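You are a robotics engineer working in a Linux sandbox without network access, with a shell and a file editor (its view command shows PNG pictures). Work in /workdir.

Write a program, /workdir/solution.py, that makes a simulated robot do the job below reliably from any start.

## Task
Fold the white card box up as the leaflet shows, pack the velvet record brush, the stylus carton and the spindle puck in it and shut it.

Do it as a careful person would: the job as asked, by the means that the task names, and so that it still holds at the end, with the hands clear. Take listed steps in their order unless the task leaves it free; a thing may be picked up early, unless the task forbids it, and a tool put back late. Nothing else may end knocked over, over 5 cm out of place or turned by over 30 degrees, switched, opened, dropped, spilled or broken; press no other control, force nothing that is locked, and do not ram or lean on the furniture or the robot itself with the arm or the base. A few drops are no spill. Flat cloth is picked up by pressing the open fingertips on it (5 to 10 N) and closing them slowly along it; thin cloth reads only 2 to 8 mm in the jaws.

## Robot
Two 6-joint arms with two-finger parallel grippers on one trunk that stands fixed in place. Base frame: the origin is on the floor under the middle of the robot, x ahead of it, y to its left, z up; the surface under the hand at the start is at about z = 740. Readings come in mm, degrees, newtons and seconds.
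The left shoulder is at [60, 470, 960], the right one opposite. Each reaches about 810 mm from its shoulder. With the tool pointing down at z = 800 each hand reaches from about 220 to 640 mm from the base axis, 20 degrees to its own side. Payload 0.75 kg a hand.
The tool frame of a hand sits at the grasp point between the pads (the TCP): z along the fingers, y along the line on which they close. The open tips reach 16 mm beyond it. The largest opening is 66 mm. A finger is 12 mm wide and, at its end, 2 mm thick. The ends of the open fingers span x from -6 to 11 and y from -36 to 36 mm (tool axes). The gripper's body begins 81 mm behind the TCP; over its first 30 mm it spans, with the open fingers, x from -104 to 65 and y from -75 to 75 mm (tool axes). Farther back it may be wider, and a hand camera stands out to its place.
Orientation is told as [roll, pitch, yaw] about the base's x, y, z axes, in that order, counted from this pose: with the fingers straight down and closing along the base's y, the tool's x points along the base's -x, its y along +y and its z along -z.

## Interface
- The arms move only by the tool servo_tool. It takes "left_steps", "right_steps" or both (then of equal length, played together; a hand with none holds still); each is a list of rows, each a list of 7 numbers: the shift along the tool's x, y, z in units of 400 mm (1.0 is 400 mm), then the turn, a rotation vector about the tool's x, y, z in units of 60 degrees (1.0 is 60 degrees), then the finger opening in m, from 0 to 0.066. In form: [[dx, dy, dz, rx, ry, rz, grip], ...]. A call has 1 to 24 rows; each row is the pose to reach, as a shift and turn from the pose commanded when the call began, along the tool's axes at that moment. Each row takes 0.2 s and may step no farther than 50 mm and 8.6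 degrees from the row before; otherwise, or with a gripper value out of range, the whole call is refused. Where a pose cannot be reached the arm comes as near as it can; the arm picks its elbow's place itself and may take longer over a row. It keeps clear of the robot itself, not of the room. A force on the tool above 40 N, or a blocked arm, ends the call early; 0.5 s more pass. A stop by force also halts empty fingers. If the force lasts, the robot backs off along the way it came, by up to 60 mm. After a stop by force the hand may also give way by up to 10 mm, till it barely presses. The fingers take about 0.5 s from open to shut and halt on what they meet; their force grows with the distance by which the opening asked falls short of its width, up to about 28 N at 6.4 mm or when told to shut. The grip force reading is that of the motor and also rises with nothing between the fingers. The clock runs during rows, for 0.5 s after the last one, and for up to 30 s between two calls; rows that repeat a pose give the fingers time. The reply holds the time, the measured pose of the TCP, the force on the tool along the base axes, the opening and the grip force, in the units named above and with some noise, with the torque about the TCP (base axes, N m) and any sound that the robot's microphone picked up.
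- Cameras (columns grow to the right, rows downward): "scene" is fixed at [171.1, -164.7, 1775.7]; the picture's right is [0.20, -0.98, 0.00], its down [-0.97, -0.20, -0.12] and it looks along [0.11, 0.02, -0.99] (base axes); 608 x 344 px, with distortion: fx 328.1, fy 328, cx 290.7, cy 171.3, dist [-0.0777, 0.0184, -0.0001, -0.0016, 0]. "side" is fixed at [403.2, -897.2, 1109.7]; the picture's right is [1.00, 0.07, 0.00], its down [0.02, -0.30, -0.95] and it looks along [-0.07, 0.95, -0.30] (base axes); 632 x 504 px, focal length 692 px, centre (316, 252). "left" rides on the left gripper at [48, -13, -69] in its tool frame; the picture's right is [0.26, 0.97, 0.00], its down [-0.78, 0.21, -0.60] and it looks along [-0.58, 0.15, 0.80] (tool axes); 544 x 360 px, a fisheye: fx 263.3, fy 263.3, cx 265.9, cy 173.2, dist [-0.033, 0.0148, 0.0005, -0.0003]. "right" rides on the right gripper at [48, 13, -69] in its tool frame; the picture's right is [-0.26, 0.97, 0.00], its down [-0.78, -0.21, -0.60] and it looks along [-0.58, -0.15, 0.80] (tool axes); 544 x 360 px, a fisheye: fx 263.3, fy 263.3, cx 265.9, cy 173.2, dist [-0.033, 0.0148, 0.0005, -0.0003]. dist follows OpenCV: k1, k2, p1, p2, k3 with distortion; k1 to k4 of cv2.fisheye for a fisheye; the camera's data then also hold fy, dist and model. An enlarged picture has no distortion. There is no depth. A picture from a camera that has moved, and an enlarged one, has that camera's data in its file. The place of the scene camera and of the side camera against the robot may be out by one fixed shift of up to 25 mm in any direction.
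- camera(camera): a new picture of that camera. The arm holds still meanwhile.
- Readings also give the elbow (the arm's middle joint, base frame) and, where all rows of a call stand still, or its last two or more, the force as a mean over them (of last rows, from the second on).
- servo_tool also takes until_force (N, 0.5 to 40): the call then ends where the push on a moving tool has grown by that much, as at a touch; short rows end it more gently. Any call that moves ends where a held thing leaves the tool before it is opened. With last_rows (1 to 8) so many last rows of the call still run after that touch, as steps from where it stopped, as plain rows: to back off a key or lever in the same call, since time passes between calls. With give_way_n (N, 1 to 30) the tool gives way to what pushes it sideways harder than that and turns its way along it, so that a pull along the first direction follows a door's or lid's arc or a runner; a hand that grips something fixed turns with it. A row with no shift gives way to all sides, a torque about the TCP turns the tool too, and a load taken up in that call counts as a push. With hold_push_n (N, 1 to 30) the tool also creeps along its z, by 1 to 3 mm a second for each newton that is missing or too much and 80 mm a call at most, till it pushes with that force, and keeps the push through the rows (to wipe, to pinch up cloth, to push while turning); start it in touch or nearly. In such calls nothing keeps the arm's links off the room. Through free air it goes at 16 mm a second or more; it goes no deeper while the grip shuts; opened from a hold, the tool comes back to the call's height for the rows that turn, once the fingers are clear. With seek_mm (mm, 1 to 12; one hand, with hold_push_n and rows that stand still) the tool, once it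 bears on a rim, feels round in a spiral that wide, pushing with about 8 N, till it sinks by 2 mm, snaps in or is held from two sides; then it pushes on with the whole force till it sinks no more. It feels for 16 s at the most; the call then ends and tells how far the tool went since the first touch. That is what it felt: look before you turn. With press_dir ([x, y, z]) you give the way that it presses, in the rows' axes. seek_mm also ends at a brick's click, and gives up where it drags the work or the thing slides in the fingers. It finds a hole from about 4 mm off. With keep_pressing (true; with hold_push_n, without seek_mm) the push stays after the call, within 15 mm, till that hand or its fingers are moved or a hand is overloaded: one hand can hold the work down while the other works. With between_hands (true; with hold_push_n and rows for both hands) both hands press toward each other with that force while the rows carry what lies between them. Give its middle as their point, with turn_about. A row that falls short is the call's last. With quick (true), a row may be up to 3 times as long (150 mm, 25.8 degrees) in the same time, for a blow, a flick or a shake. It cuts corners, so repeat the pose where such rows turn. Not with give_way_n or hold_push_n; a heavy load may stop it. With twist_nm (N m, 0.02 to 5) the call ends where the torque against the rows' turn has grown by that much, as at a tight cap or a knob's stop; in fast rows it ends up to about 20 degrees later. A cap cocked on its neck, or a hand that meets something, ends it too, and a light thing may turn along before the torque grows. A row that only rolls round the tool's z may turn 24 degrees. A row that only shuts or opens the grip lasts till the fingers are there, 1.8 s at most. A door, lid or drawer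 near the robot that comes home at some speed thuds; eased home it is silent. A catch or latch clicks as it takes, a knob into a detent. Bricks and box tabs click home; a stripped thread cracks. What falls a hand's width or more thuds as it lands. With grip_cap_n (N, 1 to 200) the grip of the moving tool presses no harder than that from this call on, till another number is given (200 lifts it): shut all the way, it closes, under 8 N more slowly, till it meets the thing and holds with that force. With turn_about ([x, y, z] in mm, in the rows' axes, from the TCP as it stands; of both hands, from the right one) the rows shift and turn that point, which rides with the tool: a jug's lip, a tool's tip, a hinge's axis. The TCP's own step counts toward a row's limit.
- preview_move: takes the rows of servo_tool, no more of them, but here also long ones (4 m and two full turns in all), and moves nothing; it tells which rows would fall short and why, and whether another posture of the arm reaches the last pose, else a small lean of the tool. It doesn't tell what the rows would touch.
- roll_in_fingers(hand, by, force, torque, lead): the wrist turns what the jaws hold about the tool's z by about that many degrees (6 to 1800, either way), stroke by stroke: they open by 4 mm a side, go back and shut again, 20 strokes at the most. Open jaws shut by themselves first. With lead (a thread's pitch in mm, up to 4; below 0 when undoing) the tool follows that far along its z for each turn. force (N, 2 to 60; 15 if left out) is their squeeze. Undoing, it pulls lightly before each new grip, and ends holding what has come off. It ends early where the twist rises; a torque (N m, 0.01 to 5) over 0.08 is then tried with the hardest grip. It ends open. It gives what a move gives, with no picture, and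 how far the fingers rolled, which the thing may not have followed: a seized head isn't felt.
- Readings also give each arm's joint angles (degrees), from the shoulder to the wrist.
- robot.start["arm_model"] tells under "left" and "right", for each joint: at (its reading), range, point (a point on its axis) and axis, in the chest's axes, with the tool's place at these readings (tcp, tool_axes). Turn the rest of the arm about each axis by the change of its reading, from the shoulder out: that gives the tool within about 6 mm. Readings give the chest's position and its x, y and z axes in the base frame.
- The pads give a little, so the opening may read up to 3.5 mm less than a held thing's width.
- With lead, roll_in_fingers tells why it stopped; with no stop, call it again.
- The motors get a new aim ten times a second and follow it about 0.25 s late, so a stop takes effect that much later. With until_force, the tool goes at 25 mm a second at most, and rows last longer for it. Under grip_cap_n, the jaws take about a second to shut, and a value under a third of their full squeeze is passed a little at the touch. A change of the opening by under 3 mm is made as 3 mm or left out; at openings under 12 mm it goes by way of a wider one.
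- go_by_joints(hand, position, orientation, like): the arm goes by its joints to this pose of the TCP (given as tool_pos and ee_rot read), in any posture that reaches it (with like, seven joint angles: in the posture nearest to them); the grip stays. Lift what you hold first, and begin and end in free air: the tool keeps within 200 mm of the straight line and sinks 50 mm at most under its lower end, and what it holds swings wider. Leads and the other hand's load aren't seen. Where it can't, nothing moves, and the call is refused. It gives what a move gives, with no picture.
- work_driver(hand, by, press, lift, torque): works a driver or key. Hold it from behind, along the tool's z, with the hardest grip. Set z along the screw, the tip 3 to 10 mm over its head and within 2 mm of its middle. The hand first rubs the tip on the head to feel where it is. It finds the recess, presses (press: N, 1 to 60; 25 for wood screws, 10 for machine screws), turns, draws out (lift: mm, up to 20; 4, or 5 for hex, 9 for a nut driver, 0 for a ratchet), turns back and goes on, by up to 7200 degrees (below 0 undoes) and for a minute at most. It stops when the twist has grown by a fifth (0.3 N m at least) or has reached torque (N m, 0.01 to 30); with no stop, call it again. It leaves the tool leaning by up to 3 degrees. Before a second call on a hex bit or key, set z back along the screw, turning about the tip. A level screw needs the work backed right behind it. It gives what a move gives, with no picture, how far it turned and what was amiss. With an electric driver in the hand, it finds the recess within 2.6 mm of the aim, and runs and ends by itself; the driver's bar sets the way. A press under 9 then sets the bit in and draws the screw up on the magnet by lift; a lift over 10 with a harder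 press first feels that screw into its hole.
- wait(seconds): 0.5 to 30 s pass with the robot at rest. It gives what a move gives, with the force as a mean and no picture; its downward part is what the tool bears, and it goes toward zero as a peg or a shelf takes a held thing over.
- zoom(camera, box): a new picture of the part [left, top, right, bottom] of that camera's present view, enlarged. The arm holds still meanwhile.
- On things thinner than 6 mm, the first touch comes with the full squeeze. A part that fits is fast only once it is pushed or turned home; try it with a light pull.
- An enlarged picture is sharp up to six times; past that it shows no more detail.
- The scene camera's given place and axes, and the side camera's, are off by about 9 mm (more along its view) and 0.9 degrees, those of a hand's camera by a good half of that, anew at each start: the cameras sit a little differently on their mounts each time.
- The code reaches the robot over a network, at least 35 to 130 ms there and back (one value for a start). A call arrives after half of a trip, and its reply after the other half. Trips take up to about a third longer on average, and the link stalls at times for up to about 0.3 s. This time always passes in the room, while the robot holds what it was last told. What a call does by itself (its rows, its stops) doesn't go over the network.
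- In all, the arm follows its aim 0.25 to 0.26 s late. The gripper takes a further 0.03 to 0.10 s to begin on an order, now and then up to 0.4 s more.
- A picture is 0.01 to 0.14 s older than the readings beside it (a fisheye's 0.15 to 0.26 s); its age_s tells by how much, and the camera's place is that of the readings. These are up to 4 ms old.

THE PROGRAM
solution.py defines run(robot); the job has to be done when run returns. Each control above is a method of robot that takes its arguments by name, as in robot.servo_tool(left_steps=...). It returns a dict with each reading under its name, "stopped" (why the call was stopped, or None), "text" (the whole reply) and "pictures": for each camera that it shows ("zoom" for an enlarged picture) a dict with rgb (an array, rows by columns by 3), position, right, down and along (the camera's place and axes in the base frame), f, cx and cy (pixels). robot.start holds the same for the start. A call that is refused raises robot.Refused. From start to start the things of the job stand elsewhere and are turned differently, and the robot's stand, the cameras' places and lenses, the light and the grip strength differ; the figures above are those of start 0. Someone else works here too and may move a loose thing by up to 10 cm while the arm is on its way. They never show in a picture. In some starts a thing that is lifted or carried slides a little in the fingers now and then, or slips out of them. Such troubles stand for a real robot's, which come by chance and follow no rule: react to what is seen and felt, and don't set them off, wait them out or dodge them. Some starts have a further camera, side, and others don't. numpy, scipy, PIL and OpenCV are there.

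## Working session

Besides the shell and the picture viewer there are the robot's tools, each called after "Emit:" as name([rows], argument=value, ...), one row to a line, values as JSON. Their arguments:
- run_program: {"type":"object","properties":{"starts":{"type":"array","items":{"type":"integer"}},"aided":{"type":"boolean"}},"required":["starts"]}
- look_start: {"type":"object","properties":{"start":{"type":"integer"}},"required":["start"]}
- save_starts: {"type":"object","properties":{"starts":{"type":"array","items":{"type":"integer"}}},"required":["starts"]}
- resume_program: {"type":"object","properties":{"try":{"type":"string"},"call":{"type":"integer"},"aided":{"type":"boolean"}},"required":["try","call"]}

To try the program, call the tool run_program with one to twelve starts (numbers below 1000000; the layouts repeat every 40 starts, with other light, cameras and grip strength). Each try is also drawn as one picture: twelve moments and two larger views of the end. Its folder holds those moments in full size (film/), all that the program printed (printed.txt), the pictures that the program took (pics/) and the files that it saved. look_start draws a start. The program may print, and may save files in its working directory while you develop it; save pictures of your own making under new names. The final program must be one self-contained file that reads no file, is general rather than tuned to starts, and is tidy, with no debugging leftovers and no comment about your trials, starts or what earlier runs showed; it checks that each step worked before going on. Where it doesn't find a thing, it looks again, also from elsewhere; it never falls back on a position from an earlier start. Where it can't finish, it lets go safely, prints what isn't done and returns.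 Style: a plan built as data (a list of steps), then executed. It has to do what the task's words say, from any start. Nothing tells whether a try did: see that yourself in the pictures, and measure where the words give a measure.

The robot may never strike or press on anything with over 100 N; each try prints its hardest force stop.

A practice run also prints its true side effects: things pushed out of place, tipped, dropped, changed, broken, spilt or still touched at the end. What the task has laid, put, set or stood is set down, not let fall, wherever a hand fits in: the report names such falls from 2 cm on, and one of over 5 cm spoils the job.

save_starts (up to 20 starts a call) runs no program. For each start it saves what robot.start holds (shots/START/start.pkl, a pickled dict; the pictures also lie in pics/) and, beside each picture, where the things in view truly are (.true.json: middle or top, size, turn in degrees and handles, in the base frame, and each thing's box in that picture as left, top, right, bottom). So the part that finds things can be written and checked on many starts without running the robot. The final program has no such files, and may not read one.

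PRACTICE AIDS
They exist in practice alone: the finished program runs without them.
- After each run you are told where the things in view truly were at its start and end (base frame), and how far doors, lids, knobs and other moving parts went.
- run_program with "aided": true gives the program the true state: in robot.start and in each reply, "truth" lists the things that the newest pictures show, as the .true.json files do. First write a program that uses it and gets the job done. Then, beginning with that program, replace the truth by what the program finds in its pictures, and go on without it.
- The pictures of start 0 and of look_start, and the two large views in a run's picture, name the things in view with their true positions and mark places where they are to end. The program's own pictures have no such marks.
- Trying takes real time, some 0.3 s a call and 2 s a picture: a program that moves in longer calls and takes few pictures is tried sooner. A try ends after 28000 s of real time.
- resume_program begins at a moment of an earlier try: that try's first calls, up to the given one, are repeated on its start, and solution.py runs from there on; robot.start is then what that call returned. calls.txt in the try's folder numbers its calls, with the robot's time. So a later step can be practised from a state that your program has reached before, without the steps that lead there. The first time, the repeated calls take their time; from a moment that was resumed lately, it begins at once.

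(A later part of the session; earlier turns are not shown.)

```bash
cd /workdir && cat src/a_*.py src/f_*.py
```

```text
"""Folds the white card box, packs the brush, the carton and the puck into it and shuts it.

Lengths are in mm, angles in degrees and forces in newtons. The box frame has its origin on the table
under the middle of the box's floor, x toward the right side wall and y toward the lid.
"""
import re
from collections import Counter
from contextlib import suppress
from copy import deepcopy
from dataclasses import dataclass, replace
from functools import cached_property
from itertools import islice, product

import cv2
import numpy as np
from scipy.linalg import block_diag
from scipy.spatial.transform import Rotation

HANDS = ("left", "right")
TABLE = 740.0
X, Y, Z = np.eye(3)


class Trouble(Exception):
    """A step that could not be done."""


class NoGrip(Trouble):
    """An item that lies where the fingers cannot take it."""


# ---------------------------------------------------------------- geometry

def unit(v):
    v = np.asarray(v, float)
    return v / (np.linalg.norm(v, axis=-1, keepdims=True) + 1e-12)


def cosd(a):
    return np.cos(np.radians(a))


def sind(a):
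    return np.sin(np.radians(a))


def wrap(a, period=360.0):
    return (a + period / 2) % period - period / 2


def Rx(a):
    c, s = cosd(a), sind(a)
    return np.array([[1, 0, 0], [0, c, -s], [0, s, c]])


def Ry(a):
    c, s = cosd(a), sind(a)
    return np.array([[c, 0, s], [0, 1, 0], [-s, 0, c]])


def Rz(a):
    c, s = cosd(a), sind(a)
    return np.array([[c, -s, 0], [s, c, 0], [0, 0, 1]])


def turn(vector):
    """Rotation matrix of a rotation vector in degrees."""
    return cv2.Rodrigues(np.radians(np.asarray(vector, float)))[0]


def turn_of(R):
    """Rotation vector, in degrees, of a rotation matrix."""
    return np.degrees(Rotation.from_matrix(R).as_rotvec())


@dataclass
class Frame:
    origin: np.ndarray
    axes: np.ndarray

    def __call__(self, *point):
        """Base coordinates of a point, or of an array of points, given in this frame."""
        return np.asarray(point[0] if len(point) == 1 else point, float) @ self.axes.T + self.origin

    def local(self, point):
        return (np.asarray(point, float) - self.origin) @ self.axes

    def child(self, origin, axes):
        return Frame(self(origin), self.axes @ axes)


def on_table(x, y, yaw):
    return Frame(np.array([x, y, TABLE]), Rz(yaw))



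# ---------------------------------------------------------------- looking and moving about

HOME = {"left": Aim(np.array([330.0, 430, 990]), DOWN, WIDE), "right": Aim(np.array([330.0, -430, 990]), DOWN, WIDE)}
MIDWAY = {hand: replace(HOME[hand], point=HOME[hand].point * [0.9, 0.15, 1]) for hand in HANDS}
CAMERA = {"left": Frame(np.array([48.0, -13, -69]), unit([-0.52, 0.13, 0.85])),
          "right": Frame(np.array([48.0, 13, -69]), unit([-0.52, -0.13, 0.85]))}
# searches for the box, as passes of (reach, swing, step)
IN_PLACE, NEAR_BY, FAR_OFF = [(0, 0, 1)], [(18, 6, 3)], [(120, 24, 8), (12, 5, 3)]
ANYWHERE, ANY_WAY_ROUND = [(260, 56, 10), (16, 6, 4)], [(260, 180, 12), (16, 6, 4)]
UNSURE = [[], [(120, 18, 8)]]
# windows, in pixels, within which a camera that is not yet calibrated may show an edge
ROUGH, ROUGHER = (12, 7, 4, 3, 3), (36, 24, 15, 9, 5, 3, 3)


def other(hand):
    return HANDS[hand == "left"]


def fingertip(point, axes, span=0.0):
    """The fingers with their lowest corner at a point."""
    return Aim(point, axes, span, corner=float(np.clip(-axes[2, 0] * 30, -1, 1)))


def leaning(hand, point, lean):
    """A turn that leans a tool at this point back toward its shoulder."""
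    return turn(np.cross(unit((point - SHOULDER[hand]) * [1, 1, 0]), Z) * lean)


def gaze(hand, target, axes, distance):
    """The aim from which the hand's camera has the target between its open fingers."""
    return Aim(target - axes @ (CAMERA[hand].origin + CAMERA[hand].axes * distance - TIP), axes, WIDE)


def lookout(hand, box):
    """Where a hand that has nothing else to do watches the box from."""
    frame = on_table(*np.clip(box.place, (330, -30, 0), (410, 110, 0)))
    if hand == "right":
        return Aim(frame(0, -270, 150), Rz(90) @ DOWN, WIDE)
    return Aim(frame(0, 310, 245), Rz(-90) @ DOWN, WIDE)


def apart(place, another):
    """By how much two places differ, at about a hand's breadth from their middle."""
    return np.linalg.norm((np.asarray(place) - another) * [1, 1, 1.5])


class Job:
    """The robot with all that it has found out."""

    def __init__(self, robot):
        self.robot = robot
        self.arms = Arms(robot)
        self.tracker = Tracker()
        self.items = make_items()
        self.room = None
        self.calibrated = set()
        self.locked = set()             # creases that the front wall holds fast
        self.bends = Counter()          # how often each crease has been bent as far as the fingers take it

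    @property
    def box(self):
        return self.tracker.box

    @property
    def ready(self):
        return self.calibrated == set(HANDS)

    def enough(self, crease, angle):
        """The angle at which a crease counts as folded: a little less once further bending has not helped."""
        return angle - 2 * np.clip(self.bends[crease] - 1, 0, 2)

    def trust(self, tracker):
        self.tracker = tracker
        for hand in HANDS:
            self.arms[hand].offsets = tracker.offsets(hand)

    def shoot(self, camera):
        picture = self.robot.camera(camera=camera)["pictures"][camera]
        view = View(camera, picture, self.arms[camera].q if camera in HANDS else None)
        self.tracker.aim_view(view)
        if camera not in HANDS:
            view.behind_arms = view.silhouette([body for hand in HANDS for body in self.arms[hand].bodies()], 6)
        return view

    def overview(self):
        """The table as the scene camera shows it; each arm swings aside for a picture of what it hides."""
        self.go_home()
        view = self.shoot("scene")
        for hand in HANDS:
            self.travel(hand, MIDWAY[hand])
            view = view.filled_from(self.shoot("scene"))
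            self.travel(hand, HOME[hand])
        return view

    def chart_room(self, overview):
        """Where the scene camera stands off to one side, the left hand looks at the leaflet instead."""
        front = overview
        if abs(overview.frame.origin[1]) > 400:
            self.travel("left", MIDWAY["left"])
            self.match([self.shoot("left")], (), UNSURE, ROUGH if self.ready else ROUGHER)
            self.travel("left", replace(MIDWAY["left"], axes=Ry(-38) @ DOWN))
            front = self.shoot("left")
            self.go_home()
        self.room = Room(overview, front, self.box)

    def match(self, views, ranges, searches, windows=(7, 4, 3, 3)):
        """Fit the box to the views, after ever wider searches for its place. Returns whether it fits.

        Each of the ranges names creases that have moved, with the least and the most that their angles may be.
        Rims do not show against a pale background, so a poorer fit will do where the box has stayed in place.
        """
        moved = carried_by(*(name for group in ranges for name in group))
        best, most = None, 45
        for search in searches:
            trial = deepcopy(self.tracker)
            for name in CREASES:
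                trial.loosen(name, 1.5 * (abs(self.box.angle[name]) > 4 and name not in self.locked))
            for reach, swing, step in search:
                trial.hunt(views, reach, swing, step, [name for name in PANELS if name not in moved])
            for group in ranges:
                trial.scan(views, group)
            panel, fits, bold = trial.fit(views, windows)
            if fits.sum() < most or any((fits[bold & (panel == name)] - 0.45).sum() <= -4 for name in moved):
                continue
            share = fits[bold].sum() / max(bold.sum(), 25)
            if share > 0.7:
                best = trial
                break
            if share > 0.55 and self.ready and apart(trial.box.place, self.box.place) < 7:
                best, most = trial, fits.sum()
        if best:
            self.trust(best)
        return best is not None

    def look(self, *hands, ranges=(), held=False):
        """Find the box, and the angles of some creases within their ranges, with the hands' cameras."""
        views = [self.shoot(hand) for hand in hands]
        if not self.match(views, ranges, [IN_PLACE] * held + [NEAR_BY, FAR_OFF]):
            raise Trouble("the box is not seen where it should be")
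        return views

    def watch(self, *hands):
        for hand in hands:
            self.travel(hand, lookout(hand, self.box))

    def look_again(self, ranges=()):
        """Find the box from the lookouts, if need be after a search of the whole table."""
        self.watch(*HANDS)
        with suppress(Trouble):
            return self.look(*HANDS, ranges=ranges)
        self.match([self.overview()], ranges, [FAR_OFF, ANYWHERE, ANY_WAY_ROUND])
        self.watch(*HANDS)
        return self.look(*HANDS, ranges=ranges)

    def obstacles(self, but=None):
        """Points on the box and on the things that lie about."""
        tops = [item.outline() + Z * (item.level + item.size[2])
                for item in self.items if item is not but and item.place is not None]
        return np.vstack([self.box.rims(), *tops])

    def leeway(self, hand, hull, wrist):
        """How far a hand stays within its reach, off the robot and off the leaflet; also for many poses at once."""
        plate = np.maximum(hull[..., 0] - PLATE_FRONT, hull[..., 2] - PLATE_TOP) - 25
        pillar = np.linalg.norm((hull - SHOULDER[hand])[..., :2], axis=-1) - 150
        return np.minimum(reach_to_spare(hand, wrist), np.min([plate, pillar, self.room.leaflet_gap(hull) - 8], axis=0).min(-1))

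    def possible(self, hand, aim, spare=0.0):
        if self.leeway(hand, aim.hull, aim.wrist) < spare or aim.hull[2:, 2].min() < TABLE + 20:
            return False
        q = self.arms[hand].solve(aim)
        return q is not None and q[4] > 12

    def travel(self, hand, aim):
        """Go up, across and down to an aim in free air, no higher than what stands in the way asks for."""
        arm = self.arms[hand]
        if arm.adrift and arm.tool(TIP)[2] > TABLE + 75:
            self.arms.anchor(hand)
        start = arm.aim.seen_as(aim)
        if np.linalg.norm(start.point - aim.point) + np.linalg.norm(turn_of(start.axes.T @ aim.axes)) < 1:
            return
        obstacles = self.obstacles() if self.room else np.zeros((0, 3))

        def clear(q):
            tool = forward(hand, q + arm.offsets)
            pose = Aim(tool(TIP), tool.axes, aim.span)
            return (pose.hull[:, 2].min() > TABLE + 30 and pose.gap(obstacles) > 10
                    and (not self.room or self.leeway(hand, pose.hull, pose.wrist) > -8))

        for height in TABLE + np.array([40, 80, 120, 160, 210, 260]):
            up, over = arm.lifted(arm.aim, height), arm.lifted(aim, height)
            across = arm.sweep(up, over)
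            if all(clear(q) for q, _ in across):
                down = arm.line([aim], 25, 6, over) if np.linalg.norm(over.point - aim.point) > 1 else []
                return self.arms.fly(hand, arm.line([up], 25, 6) + across + down)
        raise Trouble(f"the {hand} hand finds no way to {aim.point.round()}")

    def go_home(self):
        for hand in HANDS:
            self.travel(hand, HOME[hand])

    def hover(self, hand, aim, height=95.0):
        """Go high over an aim, and open the fingers so that the camera sees past them."""
        self.travel(hand, self.arms[hand].lifted(Aim(aim.tool(TIP), aim.axes, WIDE), TABLE + height))

    def approach(self, hand, aim, *watchers, height=95.0):
        """Go over an aim, and make sure that the box has stayed where it was."""
        before, start = self.box.place, self.arms[hand].tool.origin
        self.hover(hand, aim, height)
        if np.linalg.norm(self.arms[hand].tool.origin - start) > 45:
            self.look(hand, *watchers)
        if apart(before, self.box.place) > 15:
            raise Trouble("the box has been moved")

    def press(self, hand, aim, force, flat=True):
        """Come straight down on the aim and press there; flat: on card that lies on the table."""
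        arms, arm = self.arms, self.arms[hand]
        self.travel(hand, aim.moved(6 * Z))
        arms.settle(hand)
        arms.move(hand, aim, aim.moved(0, push=-force * Z), step=3)
        if abs(arm.now(aim).point[2] - aim.point[2]) > 5:
            raise Trouble(f"the {hand} hand has not come down on what it should press")
        if flat:
            self.tracker.touch(hand, arm.q, aim.offset, aim.point[2])
            self.trust(self.tracker)
        arm.adopt()

    def let_go(self, *hands, shifts=(25 * Z,)):
        """Ease the push of the hands and take them away."""
        eased = {hand: self.arms[hand].aim.moved(0, push=np.zeros(3)) for hand in hands}
        self.arms.move_both({hand: [aim, *map(aim.moved, shifts)] for hand, aim in eased.items()}, 15)
        for hand in hands:
            self.arms[hand].bias[:] = 0

    def withdraw(self, hand):
        """Whatever a hand was at: open fingers let go and rise, shut ones are drawn back first."""
        arm = self.arms[hand]
        arm.bias[:] = 0
        now = arm.now()
        if now.point[2] < TABLE + 140:
            if now.span < 3:
                aims = [now, arm.lifted(now.moved(-30 * now.axes[:, 2]), 0)]
            else:
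                lower = now.seen_as(replace(now, finger=-np.clip(10 * now.axes[2, 1], -1, 1)))
                aims = [replace(lower, span=min(now.span + 12, WIDE))] * 3
            with suppress(Trouble):
                self.arms.move(hand, *aims, arm.lifted(aims[-1], TABLE + 100), step=12, grip_cap_n=200)

    def recover(self):
        for hand in sorted(HANDS, key=lambda hand: -self.arms[hand].aim.push[2]):
            self.withdraw(hand)


# ---------------------------------------------------------------- steps, and the first of them

class Step:
    """A step of the plan. It is tried until done() holds, with the box where the hands can take up its poses()."""

    title = ""
    station = None      # where the box lies best for it
    ranges = ()         # the creases that it moves, with the angles at which a try that breaks off may leave them

    def poses(self, box):
        """The poses, as (hand, aim), that the step takes up round a box."""
        return []

    def done(self, job):
        raise NotImplementedError

    def do(self, job):
        raise NotImplementedError


class Survey(Step):
    title = "find the blank, the table's edges and the leaflet"

    def done(self, job):
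        return job.room is not None

    def hand_finds(self, job, hand):
        job.travel(hand, gaze(hand, job.box.frame.origin, Rz(90 if hand == "right" else -90) @ DOWN, 400))
        view = job.shoot(hand)
        job.go_home()
        return job.match([view], (), [ANYWHERE, ANY_WAY_ROUND], ROUGHER)

    def do(self, job):
        view = job.overview()
        job.tracker.expect("place", (380, 110, 0), (300, 300, 90))
        if not (job.match([view], (), [ANYWHERE, ANY_WAY_ROUND], ROUGH) or any(self.hand_finds(job, hand) for hand in HANDS)):
            raise Trouble("the blank is not seen")
        job.tracker.expect("scene", 0, [16] * 3 + [0.8] * 3)
        job.tracker.loosen("place", (22, 22, 1.5))
        job.tracker.aim_view(view)
        job.chart_room(view)


@dataclass
class Calibrate(Step):
    """Learn the errors of an arm's joints and of its camera from varied views of the flat blank."""
    hand: str

    @property
    def title(self):
        return f"calibrate the {self.hand} hand"

    def done(self, job):
        return self.hand in job.calibrated

    def options(self, job):
        hand, side, leans = self.hand, 1 if self.hand == "left" else -1, (-30, 0, 30)
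        for y, yaw, rx, ry, far in product(30 + side * np.array([0, 130, 260]), range(-135, 136, 45), leans, leans, (250, 330, 430)):
            aim = gaze(hand, job.box.frame(0, y, 0), turn([rx, ry, 0]) @ Rz(yaw) @ DOWN, far)
            steep = (aim.axes @ CAMERA[hand].axes)[2] < -0.6
            free = (aim.hull.min(0) > [PLATE_FRONT + 40, -np.inf, TABLE + 85]).all() and aim.point[1] * side > -150
            if steep and free and job.possible(hand, aim, 20):
                yield job.arms[hand].solve(aim) * [2, 2, 2, 1, 1, 0.4], far, aim

    def do(self, job):
        hand, options, tried, good = self.hand, list(self.options(job)), [], 0

        def worth(option):
            posture, far, aim = option
            if not tried:
                return -abs(far - 330) - 400 * (1 + aim.axes[2, 2]) - 0.3 * np.linalg.norm(aim.point - HOME[hand].point)
            return min(np.linalg.norm(posture - old) for old in tried) - 0.2 * far

        job.go_home()
        while good < 6 and len(tried) < min(10, len(options)):
            posture, _, aim = max(options, key=worth)
            tried.append(posture)
            with suppress(Trouble):
                job.travel(hand, aim)
                good += job.match([job.shoot(hand)], (), UNSURE, ROUGHER if good < 3 else ROUGH)
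        job.go_home()
        if good < 3:
            raise Trouble(f"the {hand} hand's camera does not make out the blank")
        job.calibrated.add(hand)
```

```bash
cd /workdir && cat src/b_*.py; cat mk.sh; cat dev/go.py dev/cp.py
```

```text
# ---------------------------------------------------------------- the arms

SHOULDER = {"left": np.array([60.0, 470, 960]), "right": np.array([60.0, -470, 960])}
JOINT_SIGN = {"left": np.array([-1.0, 1, 1, -1, 1, -1]), "right": np.ones(6)}
UPPER_ARM, FOREARM, WRIST, ELBOW_BEND = 305.9, 300.0, 199.7, 11.2
JOINT_RANGE = np.array([[-175, 175], [-104, 70], [2, 178], [-175, 175], [-105, 126], [-175, 175.0]])
STIFFNESS = np.array([2.6, 4, 6, 2.7, 2.4, 2])      # N m per degree
DOWN = np.diag([-1.0, 1, -1])                       # the tool at roll, pitch and yaw zero
FLANGE = Ry(90)
TIP = np.array([3.5, 0, 17])                        # middle of the fingers' ends, tool frame
TIP_HALF_WIDTH = 5.0
WIDE = 66.0
REACH = 598.0                                       # of the wrist from the shoulder
MOST_LEAN = 75.5                                    # of the upper arm
PLATE_FRONT, PLATE_BOTTOM, PLATE_TOP = 180.0, 783.0, 833.0      # the plate that carries the arms
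HAND_BODY = np.array([(x, side * y, z) for side in (1, -1) for x, y, z in
                      [(20, 75, -81), (-20, 75, -81), (-104, 30, -81), (-125, 30, -130), (68, 30, -62)]], float)


def chain(hand, q):
    """Tool position, tool axes, and a point and the axis of each joint."""
    q = np.asarray(q, float) * JOINT_SIGN[hand]
    shoulder = SHOULDER[hand]
    upper = Rz(q[0]) @ Ry(q[1] + ELBOW_BEND)
    elbow = shoulder + upper[:, 2] * UPPER_ARM
    fore = upper @ Ry(q[2] - ELBOW_BEND - 90)
    wrist = elbow + fore[:, 0] * FOREARM
    rolled = fore @ Rx(q[3])
    bent = rolled @ Ry(q[4])
    R = bent @ Rx(q[5]) @ FLANGE
    points = np.array([shoulder, shoulder, elbow, wrist, wrist, wrist])
    axes = np.array([Z, upper[:, 1], upper[:, 1], fore[:, 0], rolled[:, 1], bent[:, 0]])
    return wrist + R[:, 2] * WRIST, R, points, axes * JOINT_SIGN[hand][:, None]


def forward(hand, q):
    return Frame(*chain(hand, q)[:2])


def arm_lean(w):
    """How far the upper arm leans forward when the wrist lies at w from the shoulder."""
    d = np.linalg.norm(w, axis=-1)
    return np.degrees(np.arccos(w[..., 2] / d)
                      - np.arccos(np.minimum((UPPER_ARM ** 2 + d * d - FOREARM ** 2) / (2 * UPPER_ARM * d), 1)))


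def reach_to_spare(hand, wrist):
    w = wrist - SHOULDER[hand]
    return np.minimum(REACH - np.linalg.norm(w, axis=-1), 3 * (MOST_LEAN - arm_lean(w)))


def inverse(hand, position, R, flipped=False):
    """Joint angles, elbow up, that bring the tool to this pose, or None."""
    w = position - R[:, 2] * WRIST - SHOULDER[hand]
    d = np.linalg.norm(w)
    if not 60 < d < UPPER_ARM + FOREARM - 1:
        return None
    waist, lean = np.degrees(np.arctan2(w[1], w[0])), arm_lean(w)
    bend = 180 - np.degrees(np.arccos((UPPER_ARM ** 2 + FOREARM ** 2 - d * d) / (2 * UPPER_ARM * FOREARM)))
    M = (Rz(waist) @ Ry(lean + bend - 90)).T @ R @ FLANGE.T
    s = -1 if flipped else 1
    wrist = np.degrees([np.arctan2(s * M[1, 0], -s * M[2, 0]), s * np.arccos(np.clip(M[0, 0], -1, 1)),
                        np.arctan2(s * M[0, 1], s * M[0, 2])])
    return np.r_[waist, lean - ELBOW_BEND, bend + ELBOW_BEND, wrist] * JOINT_SIGN[hand]


def joint_torques(hand, q, point, force):
    """Torques (N m) with which the joints exert a force at a point."""
    _, _, points, axes = chain(hand, q)
    return np.cross(axes, point - points) @ force / 1000


def own_weight(hand, q):
    """Torques (N m) that the arm's weight puts on its joints."""
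    _, R, points, axes = chain(hand, q)
    shoulder, elbow, wrist = points[1:4]
    torques = np.zeros(6)
    for at, mass, joints in (((shoulder + elbow) / 2, 0.8, 2), ((elbow + wrist) / 2, 0.7, 3),
                             (wrist + R[:, 2] * 80, 0.9, 6)):
        torques[:joints] -= 9.81e-3 * mass * np.cross(axes, at - points)[:joints, 2]
    return torques


class Slack:
    """How far each soft joint trails its command, by friction and by sag; learnt from free moves."""

    def __init__(self):
        self.terms = np.array([[0.16, 0, 0, 0], [0.55, 0.095, -0.19, 0], [0.25, 0.08, -0.13, 0],
                               [0.2, 0.1, -0.3, 0], [0.26, 0.1, -0.35, 0], [0.18, 0, 0, 0]])
        spread = np.array([[0.04, 0, 0, 0.03], [0.1, 0.015, 0.02, 0.1], [0.07, 0.015, 0.08, 0.15],
                           [0.03, 0.05, 0.1, 0.03], [0.04, 0.05, 0.1, 0.04], [0.03, 0, 0, 0.02]])
        self.doubt = [np.diag(row ** 2) for row in spread]

    @staticmethod
    def causes(way, weight, load):
        return np.c_[way, way * abs(load), weight, np.ones(6)]

    def __call__(self, way, weight, load):
        return (self.terms * self.causes(way, weight, load)).sum(1)

    def learn(self, joints, way, weight, trail):
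        causes = self.causes(way, weight, weight)
        for j in joints:
            gain = self.doubt[j] @ causes[j] / (causes[j] @ self.doubt[j] @ causes[j] + 0.2 ** 2)
            self.terms[j] += gain * np.clip(trail[j] - self.terms[j] @ causes[j], -0.8, 0.8)
            self.doubt[j] -= np.outer(gain, causes[j] @ self.doubt[j])


@dataclass
class Aim:
    """Where a hand is to be.

    point is where the end of one finger (finger: +1 or -1 along the tool's y) or the middle between
    them (0) is to lie, corner which of its corners (+1 or -1 along the tool's x; 0: its middle).
    span is the distance between the fingers, grip the opening asked for, push the force to exert.
    """
    point: np.ndarray
    axes: np.ndarray
    span: float = 0.0
    finger: float = 0.0
    corner: float = 0.0
    grip: float = None
    push: tuple = (0.0, 0.0, 0.0)

    @property
    def offset(self):
        return TIP + [self.corner * TIP_HALF_WIDTH, self.finger * self.span / 2, 0]

    @property
    def tool(self):
        return Frame(self.point - self.axes @ self.offset, self.axes)

    @property
    def wrist(self):
        return self.tool(0, 0, -WRIST)

    @property
    def opening(self):
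        return self.span if self.grip is None else self.grip

    @property
    def hull(self):
        """The outermost points of the hand."""
        tips = [TIP + [0, side * (self.span / 2 + 1.3), 0] for side in (1, -1)]
        return self.tool(np.vstack([tips, HAND_BODY]))

    def gap(self, points):
        """How far the nearest of some points lies outside the hand."""
        x, y, z = self.tool.local(points).T
        y, back = abs(y), TIP[2] - z
        fingers = [-back, back - 98, self.span / 2 - y, 0.9 * (y - self.span / 2 - 1.3 - 0.45 * back),
                   x - np.minimum(8.5 + 0.31 * back, 28), np.maximum(-1.5 - 0.58 * back, -38) - x]
        rail = [98 - back, y - 75, abs(x) - 30]
        block = [98 - back, y - 45, x - 65, -125 - x]
        camera = [72 - back, y - 35, abs(x - 50) - 22]
        return min(np.max(part, axis=0).min(initial=999) for part in (fingers, rail, block, camera))

    def moved(self, shift, **changes):
        return replace(self, point=self.point + shift, **changes)

    def seen_as(self, other):
        """The same pose, told by the point of the hand that the other aim uses."""
        same = replace(self, finger=other.finger, corner=other.corner)
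        return replace(same, point=self.tool(same.offset))

    def toward(self, other, t):
        start = self.seen_as(other)

        def mix(a, b):
            return np.asarray(a) * (1 - t) + np.asarray(b) * t

        return replace(other, point=mix(start.point, other.point), span=mix(self.span, other.span),
                       axes=self.axes @ turn(turn_of(self.axes.T @ other.axes) * t),
                       grip=mix(self.opening, other.opening), push=mix(self.push, other.push))


class Arm:
    """One arm: its readings, its calibration and what it was last told."""

    def __init__(self, hand, reply):
        self.hand = hand
        self.offsets = np.zeros(6)      # true joint angles less the readings
        self.mount = np.zeros(6)        # shift and turn of the hand's camera from its nominal place
        self.slack = Slack()
        self.bias = np.zeros(6)         # what the slack misses at this place
        self.way = np.zeros(6)          # the way each joint last moved
        self.lead = np.zeros(6)         # how far the command runs ahead to exert a push
        self.adrift = True              # whether the commanded pose is known only roughly
        self.read(reply)
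        self.aim, self.goal, self.sent = self.now(), self.q, self.q

    def read(self, reply):
        hand = self.hand
        coarse = np.array(reply[hand + "_joint angles"], float)[[0, 1, 3, 4, 5, 6]]
        R = Rotation.from_euler("xyz", reply[hand + "_ee_rot"], degrees=True).as_matrix() @ DOWN
        fine = inverse(hand, np.array(reply[hand + "_tool_pos"], float), R, coarse[4] < 0)
        self.q = coarse if fine is None or abs(fine - coarse).max() > 2 else fine
        self.force = np.array(reply[hand + "_wrist_force"], float)
        self.opening = reply[hand + "_opening"]
        self.squeeze = reply[hand + "_finger_force"]

    def halted(self):
        """Take it that the robot has told the arm to stay where it is."""
        weight = own_weight(self.hand, self.q)
        self.sent, self.adrift = self.q + 0.7 * self.slack(np.zeros(6), weight, weight), True

    def rebase(self):
        """Take the measured pose as the aim."""
        self.goal = self.q.copy()
        self.lead, self.way, self.bias = np.zeros((3, 6))
        self.aim = replace(self.now(), grip=self.aim.opening)

    @property
    def tool(self):
        return forward(self.hand, self.q + self.offsets)

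    def now(self, like=None):
        """The measured pose as an aim."""
        aim = Aim(self.tool(TIP), self.tool.axes, self.opening)
        return aim if like is None else aim.seen_as(like)

    def bodies(self):
        """The corners of convex bodies that enclose the upper arm, the forearm and the hand."""
        cube = 45 * np.array(list(product((-1, 1), repeat=3)))
        shoulder, elbow, wrist = (joint + cube for joint in chain(self.hand, self.q + self.offsets)[2][1:4])
        return [np.vstack(ends) for ends in ((shoulder, elbow), (elbow, wrist), (wrist, self.now().hull))]

    def solve(self, aim):
        """Joint readings at which the hand is at the aim, or None."""
        q = inverse(self.hand, aim.tool.origin, aim.axes)
        if q is None:
            return None
        q = q - self.offsets
        return q if ((q > JOINT_RANGE[:, 0] + 4) & (q < JOINT_RANGE[:, 1] - 4)).all() else None

    def command(self, q, aim):
        """Joint angles to ask for so that the soft joints come to rest at q and exert the aim's push."""
        effort = joint_torques(self.hand, q + self.offsets, aim.point, np.asarray(aim.push))
        lead, weight = effort / STIFFNESS, own_weight(self.hand, q)
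        self.way = np.clip(self.way + (q + lead - self.goal - self.lead) / 0.12, -1, 1)
        self.goal, self.lead, self.aim = q, lead, aim
        return q + lead + self.slack(self.way, weight, weight - effort) - self.bias

    def adopt(self):
        """Take the place where the hand has come to rest as its aim, and leave the command as it is."""
        self.aim = replace(self.now(self.aim), span=self.aim.span, grip=self.aim.grip, push=self.aim.push)
        self.bias += self.q - self.goal
        self.goal = self.q.copy()

    def line(self, aims, step, swing, start=None):
        """Straight stretches through the aims, as (joint angles, aim) for each row."""
        path, last = [], start or self.aim
        for aim in aims:
            n = max(np.linalg.norm(aim.point - last.seen_as(aim).point) / step,
                    np.linalg.norm(turn_of(last.axes.T @ aim.axes)) / swing,
                    np.linalg.norm(np.subtract(aim.push, last.push)) / 6, abs(aim.span - last.span) / 14, 1)
            n = int(np.ceil(n - 1e-6))
            path += [last.toward(aim, i / n) for i in range(1, n)] + [aim]
            last = aim
        path = [(self.solve(aim), aim) for aim in path]
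        if any(q is None for q, _ in path):
            raise Trouble(f"the {self.hand} hand does not reach {aims[-1].point.round()}")
        return path

    def sweep(self, start, aim):
        """Like line(), but straight in the joints' angles."""
        first, last = self.solve(start), self.solve(aim)
        if first is None or last is None:
            raise Trouble(f"the {self.hand} hand does not reach {aim.point.round()}")
        n = int(np.ceil(max(abs(last - first) @ [1 / 4.5, 1 / 4.5, 1 / 7.5, 1 / 14, 1 / 14, 1 / 14], 1)))
        return [(first + (last - first) * i / n, aim) for i in range(1, n + 1)]

    def lifted(self, aim, height):
        """The aim raised to at least this height, and drawn in as far as the arm's reach asks."""
        aim = aim.moved(Z * max(height - aim.point[2], 0), push=np.zeros(3))
        shifts = np.arange(150)[:, None] * unit(SHOULDER[self.hand] - aim.wrist)
        return aim.moved(shifts[np.argmax(reach_to_spare(self.hand, aim.wrist + shifts) > -2)])

    def rows(self, path):
        """Commanded joint angles and openings for a path, in steps that a row may take."""
        out, last = [], self.sent
        for q, aim in path:
            q = self.command(q, aim)
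            a, b = forward(self.hand, last), forward(self.hand, q)
            n = int(max(np.linalg.norm(b.origin - a.origin) / 42,
                        np.linalg.norm(turn_of(a.axes.T @ b.axes)) / 7.5)) + 1
            out += [(last + (q - last) * i / n, aim.opening) for i in range(1, n + 1)]
            last = q
        return out

    def steps(self, rows):
        """Rows as servo_tool takes them: shifts and turns from the pose last commanded."""
        start, steps = forward(self.hand, self.sent), []
        for self.sent, opening in rows:
            tool = forward(self.hand, self.sent)
            steps.append([*start.local(tool.origin) / 400, *turn_of(start.axes.T @ tool.axes) / 60,
                          np.clip(opening, 0, WIDE) / 1000])
        return np.array(steps).tolist()


class Arms:
    """Moves the two arms along aims."""

    def __init__(self, robot):
        self.robot = robot
        self.arm = {hand: Arm(hand, robot.start) for hand in HANDS}
        self.heard = ""

    def __getitem__(self, hand):
        return self.arm[hand]

    def take(self, reply):
        self.heard += str(reply.get("heard", ""))
        for arm in self.arm.values():
            arm.read(reply)

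    def wait(self, seconds):
        self.take(self.robot.wait(seconds=seconds))

    def anchor(self, hand):
        """Command an absolute pose close by, from which the relative rows can be reckoned."""
        arm = self.arm[hand]
        tool = forward(hand, arm.q)
        position = tool.origin + 4 * unit(SHOULDER[hand] - tool.origin)
        angles = Rotation.from_matrix(tool.axes @ DOWN).as_euler("xyz", degrees=True)
        self.take(self.robot.go_by_joints(hand=hand, position=position.tolist(), orientation=angles.tolist()))
        arm.rebase()
        arm.sent = inverse(hand, position, tool.axes, arm.q[4] < 0)
        arm.adrift = False

    def play(self, paths, rest=1, carrying=False, **options):
        """Run the hands' paths, stretched to the same length, and rest for some rows at their ends.

        The robot halts both hands when card slips from between the fingers; unless they carry something, they go on.
        """
        count = max(map(len, paths.values()))
        rows = {hand: self.arm[hand].rows([path[i * len(path) // count] for i in range(count)] + path[-1:] * rest)
                for hand, path in paths.items()}
        count, first, halts = max(map(len, rows.values())), 0, 0
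        while first < count:
            last = min(first + 24, count)
            steps = {hand + "_steps": self.arm[hand].steps([own[min(i, len(own) - 1)] for i in range(first, last)])
                     for hand, own in rows.items()}
            reply = self.robot.servo_tool(**steps, **options)
            self.take(reply)
            fault = reply["stopped"] or next((key for key in reply if "out of reach" in key), None)
            if not fault:
                first, options = last, {}
                continue
            slip = re.search(r"row (\d+).*left the tool", fault)
            halts += 1
            for hand, arm in self.arm.items():
                if any(arm.aim.push):
                    rows.setdefault(hand, [(arm.sent, arm.aim.opening)])
                arm.halted()
            if carrying or not slip or halts > 3:
                for arm in self.arm.values():
                    arm.rebase()
                raise Trouble(fault)
            first, options = max(first + int(slip[1]) - 2, 0), {}

    def move(self, hand, *aims, step=25.0, swing=6.0, **options):
        self.play({hand: self.arm[hand].line(aims, step, swing)}, **options)

    def move_both(self, aims, step, **options):
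        """Straight moves of the hands, each through its own aims, that begin and end together."""
        self.play({hand: self.arm[hand].line(own, step, 3.0) for hand, own in aims.items()}, **options)

    def stay(self, hand, rows=2, **options):
        arm = self.arm[hand]
        self.play({hand: [(arm.goal, arm.aim)]}, rows - 1, **options)

    def fly(self, hand, path):
        """A long move through free air, from which the joints' slack is learnt."""
        arm = self.arm[hand]
        arm.bias[:] = 0
        before = path[-2][0] if len(path) > 1 else arm.goal
        self.play({hand: path}, 2)
        if not arm.adrift:
            moving = np.flatnonzero(abs(arm.goal - before) > 0.12)
            arm.slack.learn(moving, arm.way, own_weight(hand, arm.q), arm.sent - arm.q)

    def settle(self, hand):
        """Nudge the joints if the hand has come to rest well off its aim."""
        arm = self.arm[hand]
        for _ in range(2):
            if np.linalg.norm((arm.tool(TIP) - arm.aim.tool(TIP)) * [1, 1, 0.7]) < 2.5:
                return
            error = arm.goal - arm.q
            off = abs(error) > [0.06, 0.06, 0.08, 0.15, 0.15, 0.3]
            arm.bias -= np.where(off, error, 0) * np.where(np.sign(error) != np.sign(arm.way), 0.5, 0.8)
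            arm.way = np.where(off, np.sign(error), arm.way)
            self.stay(hand)

#!/bin/bash
# usage: [CP=runs/NNN*/cp_x.pkl] [LAST=5] mk.sh go  -> dev build
cd /workdir; cat src/*.py dev/dbg.py $(for n in "$@"; do echo dev/$n.py; done) > solution.py
echo "LAST=${LAST:-99}; STALE=${STALE:-0}" >> solution.py
if [ -n "$CP" ]; then f=$(ls $CP | tail -1); echo "STATE='$(base64 -w0 $f)'" >> solution.py; python3 -c "import pickle;print('$f call',pickle.load(open('$f','rb'))['n'])"; else echo "STATE=None" >> solution.py; fi
python3 -m py_compile solution.py
import traceback
def run(robot):
    job=start(robot); first=G.get('first',0)
    try:
        if STATE is None: job.recover()
        elif STALE:
            job.arms.take(robot.start); job.robot.n=STALE
            for m in job.arms.arm.values(): m.aim=m.now(); m.halted(); m.rebase()
            job.recover(); job.look_again(PLAN[job.next].ranges)
        for i,step in enumerate(PLAN):
            if i<getattr(job,'next',0): continue
            if i>LAST: break
            print(f'#### {i} {step.title} call {job.robot.n} t={G["t"]}')
            ok=carry_out(job,step)
            if not ok: print('#### FAILED',i); break
            job.next=i+1; checkpoint(job,str(i))
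        else:
            job.recover(); job.go_home(); job.arms.wait(5); job.shoot('scene'); print('#### ALL DONE',news(),TRUTH)
    except Exception: print(traceback.format_exc()[-1500:])
    finally: dump()
# load a checkpoint offline: job=load('089_start49',15)
exec(open('dev/off.py').read())
import io,zlib
def load(run,i):
    st=pickle.load(open(f'runs/{run}/cp_{i}.pkl','rb'))
    class Un(pickle.Unpickler):
        def persistent_load(s,k): return None if k=='robot' else globals()[k]
    return Un(io.BytesIO(zlib.decompress(st['z']))).load()[0]
```

```bash
cd /workdir && cat dev/dbg.py dev/off.py; ls runs/112_start529 runs/112_start529/pics | head -120 | tr '\n' ' '; LAST=3 ./mk.sh go
```

```text
# ======== DEV ========
import builtins, pickle, json, time, io, sys, base64, zlib
np.set_printoptions(precision=1,suppress=True,linewidth=200)
def print(*a,**k):
    with open('log.txt','a') as f: builtins.print(*a,**k,file=f)
SHORT={'right side':'RS','left side':'LS','right front ear':'RFE','left front ear':'LFE','right back ear':'RBE','left back ear':'LBE','front wall':'FW','wall top':'WT','inner wall':'IW','back wall':'BW','lid':'LID','right lid wing':'RW','left lid wing':'LW','lid flap':'FL'}
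LONG={'RW':'right wing','LW':'left wing','FL':'flap',**{v:k for k,v in SHORT.items() if v not in('RW','LW','FL')}}
ABBR={v:k for k,v in LONG.items()}
TRUTH={}; SHOWN={}; G=dict(job=None,t=0,rec=[],keep=True)
def tru(r):
    for t in r.get('truth',[]):
        n=t['name'].replace('white card box ','')
        if n in SHORT: TRUTH[SHORT[n]]=t['now']
        elif n=='white card box': TRUTH['box']=tuple(int(v) for v in (*t['centre'],t['yaw'],t['tilt']))
        elif 'centre' in t: TRUTH[n.split()[-1]]=tuple(int(v) for v in (*t['centre'],t['yaw'],t['tilt']))
def news():
    new={k:v for k,v in TRUTH.items() if (max(abs(np.subtract(v,SHOWN.get(k,0)))[:3])>1 if isinstance(v,tuple) else abs(v-SHOWN.get(k,0))>.9)}
    SHOWN.update(new); return ' '.join(f'{k}={v}'.replace(' ','') for k,v in new.items())
def caller():
    f=sys._getframe(2); o=[]
    while f and f.f_code.co_name not in('run','carry_out'):
        if f.f_code.co_name not in('play','move','move_both','fly','stay','g','w','<listcomp>','dev_play','split_play'): o.append(f'{f.f_code.co_name}:{f.f_lineno}')
        f=f.f_back
    return '<'.join(o[:2])
class Counted:
    def __init__(s,robot,n=0): s.r=robot; s.n=n; s.start=robot.start; s.Refused=robot.Refused
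    def __getattr__(s,k):
        if k in('r','n'): raise AttributeError(k)
        f=getattr(s.r,k)
        def g(**kw):
            out=f(**kw); s.n+=1; tru(out); G['t']=out.get('time_s',G['t'])
            for key in out:
                if key=='heard' or 'out of reach' in key or (key=='stopped' and out[key]): print('!!',key,str(out[key])[:200])
            return out
        return g
_play=Arms.play
def dev_play(s,paths,*a,**k):
    try: _play(s,paths,*a,**k)
    finally:
        F=G['job'].box.frame
        for h in paths:
            m=s[h]; n=m.now(m.aim); print(f"  {s.robot.n} {caller()} {h[0]}",F.local(n.point),'e',F.axes.T@(n.point-m.aim.point),'F',(F.axes.T@m.force).round().astype(int),f'o{m.opening}/{m.squeeze}',news())
Arms.play=dev_play
_match=Job.match
def dev_match(s,views,ranges,searches,*a):
    if G['keep']: G['rec'].append(dict(n=s.robot.n,state=s.tracker.state.copy(),doubt=s.tracker.doubt.copy(),views=[(v.camera,v.lens,v.q) for v in views],behind=[v.behind_arms.astype(bool) if v.camera=='scene' else None for v in views],args=(ranges,searches,*a),truth=dict(TRUTH)))
    ok=_match(s,views,ranges,searches,*a); b=s.box; T=s.tracker
    o=f"* {s.robot.n} {caller()} {'+'.join(v.camera[0] for v in views)} {'ok' if ok else 'FAIL'} {G['fit']} at {b.place}"
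    if 'box' in TRUTH: o+=f" d{b.place-np.array(TRUTH['box'])[[0,1,3]]}"
    for n in CREASES:
        t=TRUTH.get(ABBR[n],b.angle[n])
        if any(n in g for g in ranges) or abs(t-b.angle[n])>2: o+=f" {ABBR[n]}={b.angle[n]:.0f}({t-b.angle[n]:+.0f}~{T.spread(n)[0]:.1f})"
    print(o); return ok
Job.match=dev_match
Tracker.spread=lambda s,n: np.sqrt(s.doubt.diagonal()[s.SLOT[n]])
_fit=Tracker.fit
def dev_fit(s,*a):
    p,ok,b=_fit(s,*a); G['fit']=f'{ok[b].sum()}/{b.sum()}'; return p,ok,b
Tracker.fit=dev_fit
class Pk(pickle.Pickler):
    def persistent_id(s,o):
        if isinstance(o,Counted): return 'robot'
        n=getattr(o,'__name__',None)
        if isinstance(n,str) and globals().get(n) is o: return n
def checkpoint(job,name):
    b=io.BytesIO(); room=job.room
    if room: room.chart.rgb=room.chart.points=room.chart.pale=room.chart.seen=None; room.gap=room.gap.round()
    Pk(b).dump((job,dict(TRUTH))); open(f'cp_{name}.pkl','wb').write(pickle.dumps(dict(n=job.robot.n,z=zlib.compress(b.getvalue()))))
def start(robot):
    tru(robot.start)
    if STATE is None: job=Job(Counted(robot))
    else:
        st=pickle.loads(base64.b64decode(STATE)); r=Counted(robot,st['n'])
        class Un(pickle.Unpickler):
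            def persistent_load(s,k): return r if k=='robot' else globals()[k]
        job,t=Un(io.BytesIO(zlib.decompress(st['z']))).load(); TRUTH.update(t); tru(robot.start); news()
    G['job']=job; return job
_notice=notice
def notice(job,item,view,*a):
    ok=_notice(job,item,view,*a); t=TRUTH.get(item.name.split()[-1]); p=item.place
    print(f"+ {job.robot.n} {caller()} {view.camera[0]} {item.name.split()[-1]}",(p,item.level,t and np.r_[p[:2]-t[:2],wrap(p[2]-t[3],180)]) if ok else 'not seen'); return ok
_best=best_station
_slide=slide
def slide(job,target): print('> slide',job.box.place,'->',target); _slide(job,target)
_cg=choose_grip
def choose_grip(*a):
    t=time.time(); g,tg=_cg(*a); print('> grip',g.item.name,g.turned,g.roll,g.pitch,g.item.place,'->',tg,f'{time.time()-t:.1f}s'); return g,tg
def dump(): pickle.dump(G['rec'],open('rec.pkl','wb'))
# offline helpers
import glob,pickle,json,time,sys
for f in sorted(glob.glob('src/*.py')): exec(open(f).read())
np.set_printoptions(precision=2,suppress=True,linewidth=200)
def overlay(T,view,box=None,scale=2,win=3):
    box=box or T.box; r=Rims(view,box); o=cv2.resize(np.clip(view.rgb,0,255).astype(np.uint8)[:,:,::-1],None,fx=scale,fy=scale)
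    off,found=view.nearest_edges(r.pixels,r.normals,win)
    for p,d,f in zip(r.pixels,off,found): cv2.circle(o,tuple(map(int,(p+.5)*scale)),1,(0,200,0) if f and abs(d)<1.3 else (0,0,255),-1)
    return o
def grid(I,cols,out='pics/a.png'):
    H=max(i.shape[0] for i in I); W=max(i.shape[1] for i in I); I=[cv2.copyMakeBorder(i,0,H-i.shape[0],0,W-i.shape[1],0) for i in I]
    while len(I)%cols: I.append(I[0]*0)
    cv2.imwrite(out,np.vstack([np.hstack(I[k:k+cols]) for k in range(0,len(I),cols)]))
def qof(r,h): return Arm(h,r).q
def loadpic(f):
    d=json.load(open(f+'.json')); d=d.get('camera',d) if isinstance(d.get('camera'),dict) else d
    d['rgb']=cv2.imread(f+'.png')[:,:,::-1].copy(); return d
def q_from_cam(h,pic):
    s=1 if h=='left' else -1
    M=Rotation.from_matrix(np.array([[s*.256,-.7756,-.577],[.9667,s*.2054,s*.153],[0,-.5968,.8024]])).as_matrix()
    R=np.array([pic[k] for k in('right','down','along')]).T@M.T; R=Rotation.from_matrix(R).as_matrix()
    return inverse(h,np.array(pic['position'])-R@[47.8,-s*12.8,-69.2],R)
runs/112_start529: calls.txt film film.png pics printed.txt solution.py  runs/112_start529/pics: 000_left.json 000_left.png 000_right.json 000_right.png 000_scene.json 000_scene.png 000_side.json 000_side.png 008_scene.json 008_scene.png 012_scene.json 012_scene.png 019_scene.json 019_scene.png 026_left.json 026_left.png 029_left.json 029_left.png 035_left.json 035_left.png 039_left.json 039_left.png 042_left.json 042_left.png 045_left.json 045_left.png 051_left.json 051_left.png 053_left.json 053_left.png 058_right.json 058_right.png 063_right.json 063_right.png 067_right.json 067_right.png 074_right.json 074_right.png 079_right.json 079_right.png 083_right.json 083_right.png 086_scene.json 086_scene.png 089_scene.json 089_scene.png 095_scene.json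 095_scene.png 101_left.json 101_left.png 103_left.json 103_left.png 107_scene.json 107_scene.png 110_scene.json 110_scene.png 116_scene.json 116_scene.png 122_left.json 122_left.png 124_left.json 124_left.png 129_right.json 129_right.png 131_right.json 131_right.png 133_scene.json 133_scene.png 136_scene.json 136_scene.png 141_scene.json 141_scene.png 146_left.json 146_left.png 149_left.json 149_left.png 153_right.json 153_right.png 156_right.json 156_right.png 165_left.json 165_left.png 166_right.json 166_right.png 169_scene.json 169_scene.png 172_scene.json 172_scene.png 177_scene.json 177_scene.png 182_left.json 182_left.png 184_left.json 184_left.png 190_right.json 190_right.png 192_right.json 192_right.png 205_left.json 205_left.png 206_right.json 206_right.png 210_scene.json 210_scene.png 213_scene.json 213_scene.png 218_scene.json 218_scene.png 223_left.json 223_left.png 225_left.json 
```

Emit:
run_program(starts=[526,529], aided=true)

```text
start 526: the program ran to its end; ended at 341 s after 127 calls; force stops 0; side effects: none; picture: runs/113_start526/film.png
truly, at the start (base frame, mm): white card box middle [373.0, 138.0, 741.0], turned 21.0 degrees; velvet record brush middle [451.0, -194.0, 750.0], turned 78.0 degrees; white card box inside top [372.0, 140.0, 743.0], turned 21.0 degrees; stylus carton middle [275.0, -112.0, 749.0], turned 50.0 degrees; spindle puck middle [217.0, 30.0, 748.0], turned 154.0 degrees; white card box back wall middle [334.0, 239.0, 741.0], turned to -0.0 degrees (shut 90.0, open 0.0); white card box left side middle [267.0, 97.0, 741.0], turned to -0.0 degrees (shut 90.0, open 0.0); white card box left back ear middle [229.0, 198.0, 741.0], turned to 0.0 degrees (shut 90.0, open 0.0); white card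 box front wall middle [412.0, 37.0, 741.0], turned to -0.0 degrees (shut 90.0, open 0.0); white card box right side middle [478.0, 179.0, 741.0], turned to -0.0 degrees (shut 90.0, open 0.0); white card box right back ear middle [439.0, 279.0, 741.0], turned to 0.0 degrees (shut 90.0, open 0.0); white card box left front ear middle [307.0, -3.0, 741.0], turned to -0.0 degrees (shut 90.0, open 0.0); white card box wall top middle [423.0, 9.0, 741.0], turned to -0.0 degrees (shut 90.0, open 0.0); white card box lid middle [297.0, 335.0, 741.0], turned to 0.0 degrees (shut 90.0, open 0.0); white card box left lid wing middle [200.0, 301.0, 741.0], turned to 0.0 degrees (shut 90.0, open 0.0); white card box right front ear middle [517.0, 79.0, 741.0], turned to -0.0 degrees (shut 90.0, open 0.0)
truly, at the end (base frame, mm): white card box middle [373.0, 138.0, 741.0], turned 21.0 degrees; velvet record brush middle [546.0, -295.0, 750.0], turned -2.0 degrees; white card box inside top [372.0, 140.0, 743.0], turned 21.0 degrees; stylus carton middle [286.0, -291.0, 749.0], turned -1.0 degrees; spindle puck middle [272.0, -216.0, 748.0], turned 151.0 degrees; white card box left front ear middle [307.0, -3.0, 741.0], turned to -0.0 degrees (shut 90.0, open 0.0); white card box inner wall middle [434.0, -18.0, 741.0], turned to -0.0 degrees (shut 90.0, open 0.0); white card box wall top middle [423.0, 9.0, 741.0], turned to -0.0 degrees (shut 90.0, open 0.0); white card box right lid wing middle [391.0, 375.0, 741.0], turned to 0.0 degrees (shut 90.0, open 0.0); white card box lid flap middle [261.0, 427.0, 741.0], turned to 0.0 degrees (shut 90.0, open 0.0); white card box lid middle [297.0, 335.0, 741.0], turned to 0.0 degrees (shut 90.0, open 0.0); white card box front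 wall middle [412.0, 37.0, 741.0], turned to -0.0 degrees (shut 90.0, open 0.0); white card box right back ear middle [439.0, 279.0, 741.0], turned to 0.0 degrees (shut 90.0, open 0.0); white card box back wall middle [334.0, 239.0, 741.0], turned to -0.0 degrees (shut 90.0, open 0.0); white card box left lid wing middle [200.0, 301.0, 741.0], turned to 0.0 degrees (shut 90.0, open 0.0); white card box left side middle [267.0, 97.0, 741.0], turned to -0.0 degrees (shut 90.0, open 0.0)
truly, parts that move: white card box back wall turns from 90 (shut) to 0 (open) degrees: -0 at the start, -0 to -0 on the way, -0 at the end; white card box left side turns from 90 (shut) to 0 (open) degrees: -0 at the start, -0 to -0 on the way, -0 at the end; white card box left back ear turns from 90 (shut) to 0 (open) degrees: 0 at the start, 0 to 0 on the way, 0 at the end; white card box front wall turns from 90 (shut) to 0 (open) degrees: -0 at the start, -0 to -0 on the way, -0 at the end; white card box right side turns from 90 (shut) to 0 (open) degrees: -0 at the start, -0 to -0 on the way, -0 at the end; white card box right back ear turns from 90 (shut) to 0 (open) degrees: 0 at the start, 0 to 0 on the way, 0 at the end; white card box left front ear turns from 90 (shut) to 0 (open) degrees: -0 at the start, -0 to -0 on the way, -0 at the end; white card box wall top turns from 90 (shut) to 0 (open) degrees: -0 at the start, -0 to -0 on the way, -0 at the end

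start 529: the program ran to its end; ended at 434 s after 147 calls; force stops 0; side effects: none; picture: runs/113_start529/film.png
truly, at the start (base frame, mm): white card box middle [270.0, 11.0, 741.0], turned -1.0 degrees; velvet record brush middle [241.0, -269.0, 750.0], turned 113.0 degrees; white card box inside top [270.0, 13.0, 743.0], turned -1.0 degrees; stylus carton middle [418.0, -182.0, 749.0], turned -77.0 degrees; spindle puck middle [356.0, -360.0, 748.0], turned -156.0 degrees; white card box right side middle [383.0, 10.0, 741.0], turned to -0.0 degrees (shut 90.0, open 0.0); white card box back wall middle [271.0, 120.0, 741.0], turned to -0.0 degrees (shut 90.0, open 0.0); white card box front wall middle [268.0, -97.0, 741.0], turned to -0.0 degrees (shut 90.0, open 0.0); white card box left side middle [156.0, 13.0, 741.0], turned to -0.0 degrees (shut 90.0, open 0.0); white card box right back ear middle [384.0, 117.0, 741.0], turned to 0.0 degrees (shut 90.0, open 0.0); white card box right front ear middle [381.0, -98.0, 741.0], turned to -0.0 degrees (shut 90.0, open 0.0); white card box wall top middle [268.0, -127.0, 741.0], turned to -0.0 degrees (shut 90.0, open 0.0); white card box left back ear middle [158.0, 120.0, 741.0], turned to 0.0 degrees (shut 90.0, open 0.0); white card box inner wall middle [267.0, -156.0, 741.0], turned to -0.0 degrees (shut 90.0, open 0.0); white card box left front ear middle [155.0, -95.0, 741.0], turned to -0.0 degrees (shut 90.0, open 0.0); white card box lid middle [272.0, 223.0, 741.0], turned to 0.0 degrees (shut 90.0, open 0.0)
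truly, at the end (base frame, mm): white card box middle [270.0, 11.0, 741.0], turned -1.0 degrees; velvet record brush middle [454.0, -392.0, 750.0], turned 90.0 degrees; white card box inside top [270.0, 13.0, 743.0], turned -1.0 degrees; stylus carton middle [515.0, -296.0, 749.0], turned -90.0 degrees; spindle puck middle [356.0, -360.0, 748.0], turned -156.0 degrees; white card box right front ear middle [381.0, -98.0, 741.0], turned to -0.0 degrees (shut 90.0, open 0.0); white card box lid flap middle [274.0, 321.0, 741.0], turned to 0.0 degrees (shut 90.0, open 0.0); white card box inner wall middle [267.0, -156.0, 741.0], turned to -0.0 degrees (shut 90.0, open 0.0); white card box wall top middle [268.0, -127.0, 741.0], turned to -0.0 degrees (shut 90.0, open 0.0); white card box front wall middle [268.0, -97.0, 741.0], turned to -0.0 degrees (shut 90.0, open 0.0); white card box right lid wing middle [375.0, 225.0, 741.0], turned to 0.0 degrees (shut 90.0, open 0.0); white card box lid middle [272.0, 223.0, 741.0], turned to 0.0 degrees (shut 90.0, open 0.0); white card box right side middle [383.0, 10.0, 741.0], turned to -0.0 degrees (shut 90.0, open 0.0); white card box left lid wing middle [170.0, 227.0, 741.0], turned to 0.0 degrees (shut 90.0, open 0.0); white card box right back ear middle [384.0, 117.0, 741.0], turned to 0.0 degrees (shut 90.0, open 0.0); white card box back wall middle [271.0, 120.0, 741.0], turned to -0.0 degrees (shut 90.0, open 0.0)
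truly, parts that move: white card box right side turns from 90 (shut) to 0 (open) degrees: -0 at the start, -0 to -0 on the way, -0 at the end; white card box back wall turns from 90 (shut) to 0 (open) degrees: -0 at the start, -0 to -0 on the way, -0 at the end; white card box front wall turns from 90 (shut) to 0 (open) degrees: -0 at the start, -0 to -0 on the way, -0 at the end; white card box left side turns from 90 (shut) to 0 (open) degrees: -0 at the start, -0 to -0 on the way, -0 at the end; white card box right back ear turns from 90 (shut) to 0 (open) degrees: 0 at the start, 0 to 0 on the way, 0 at the end; white card box right front ear turns from 90 (shut) to 0 (open) degrees: -0 at the start, -0 to -0 on the way, -0 at the end; white card box wall top turns from 90 (shut) to 0 (open) degrees: -0 at the start, -0 to -0 on the way, -0 at the end; white card box left back ear turns from 90 (shut) to 0 (open) degrees: 0 at the start, 0 to 0 on the way, 0 at the end
```

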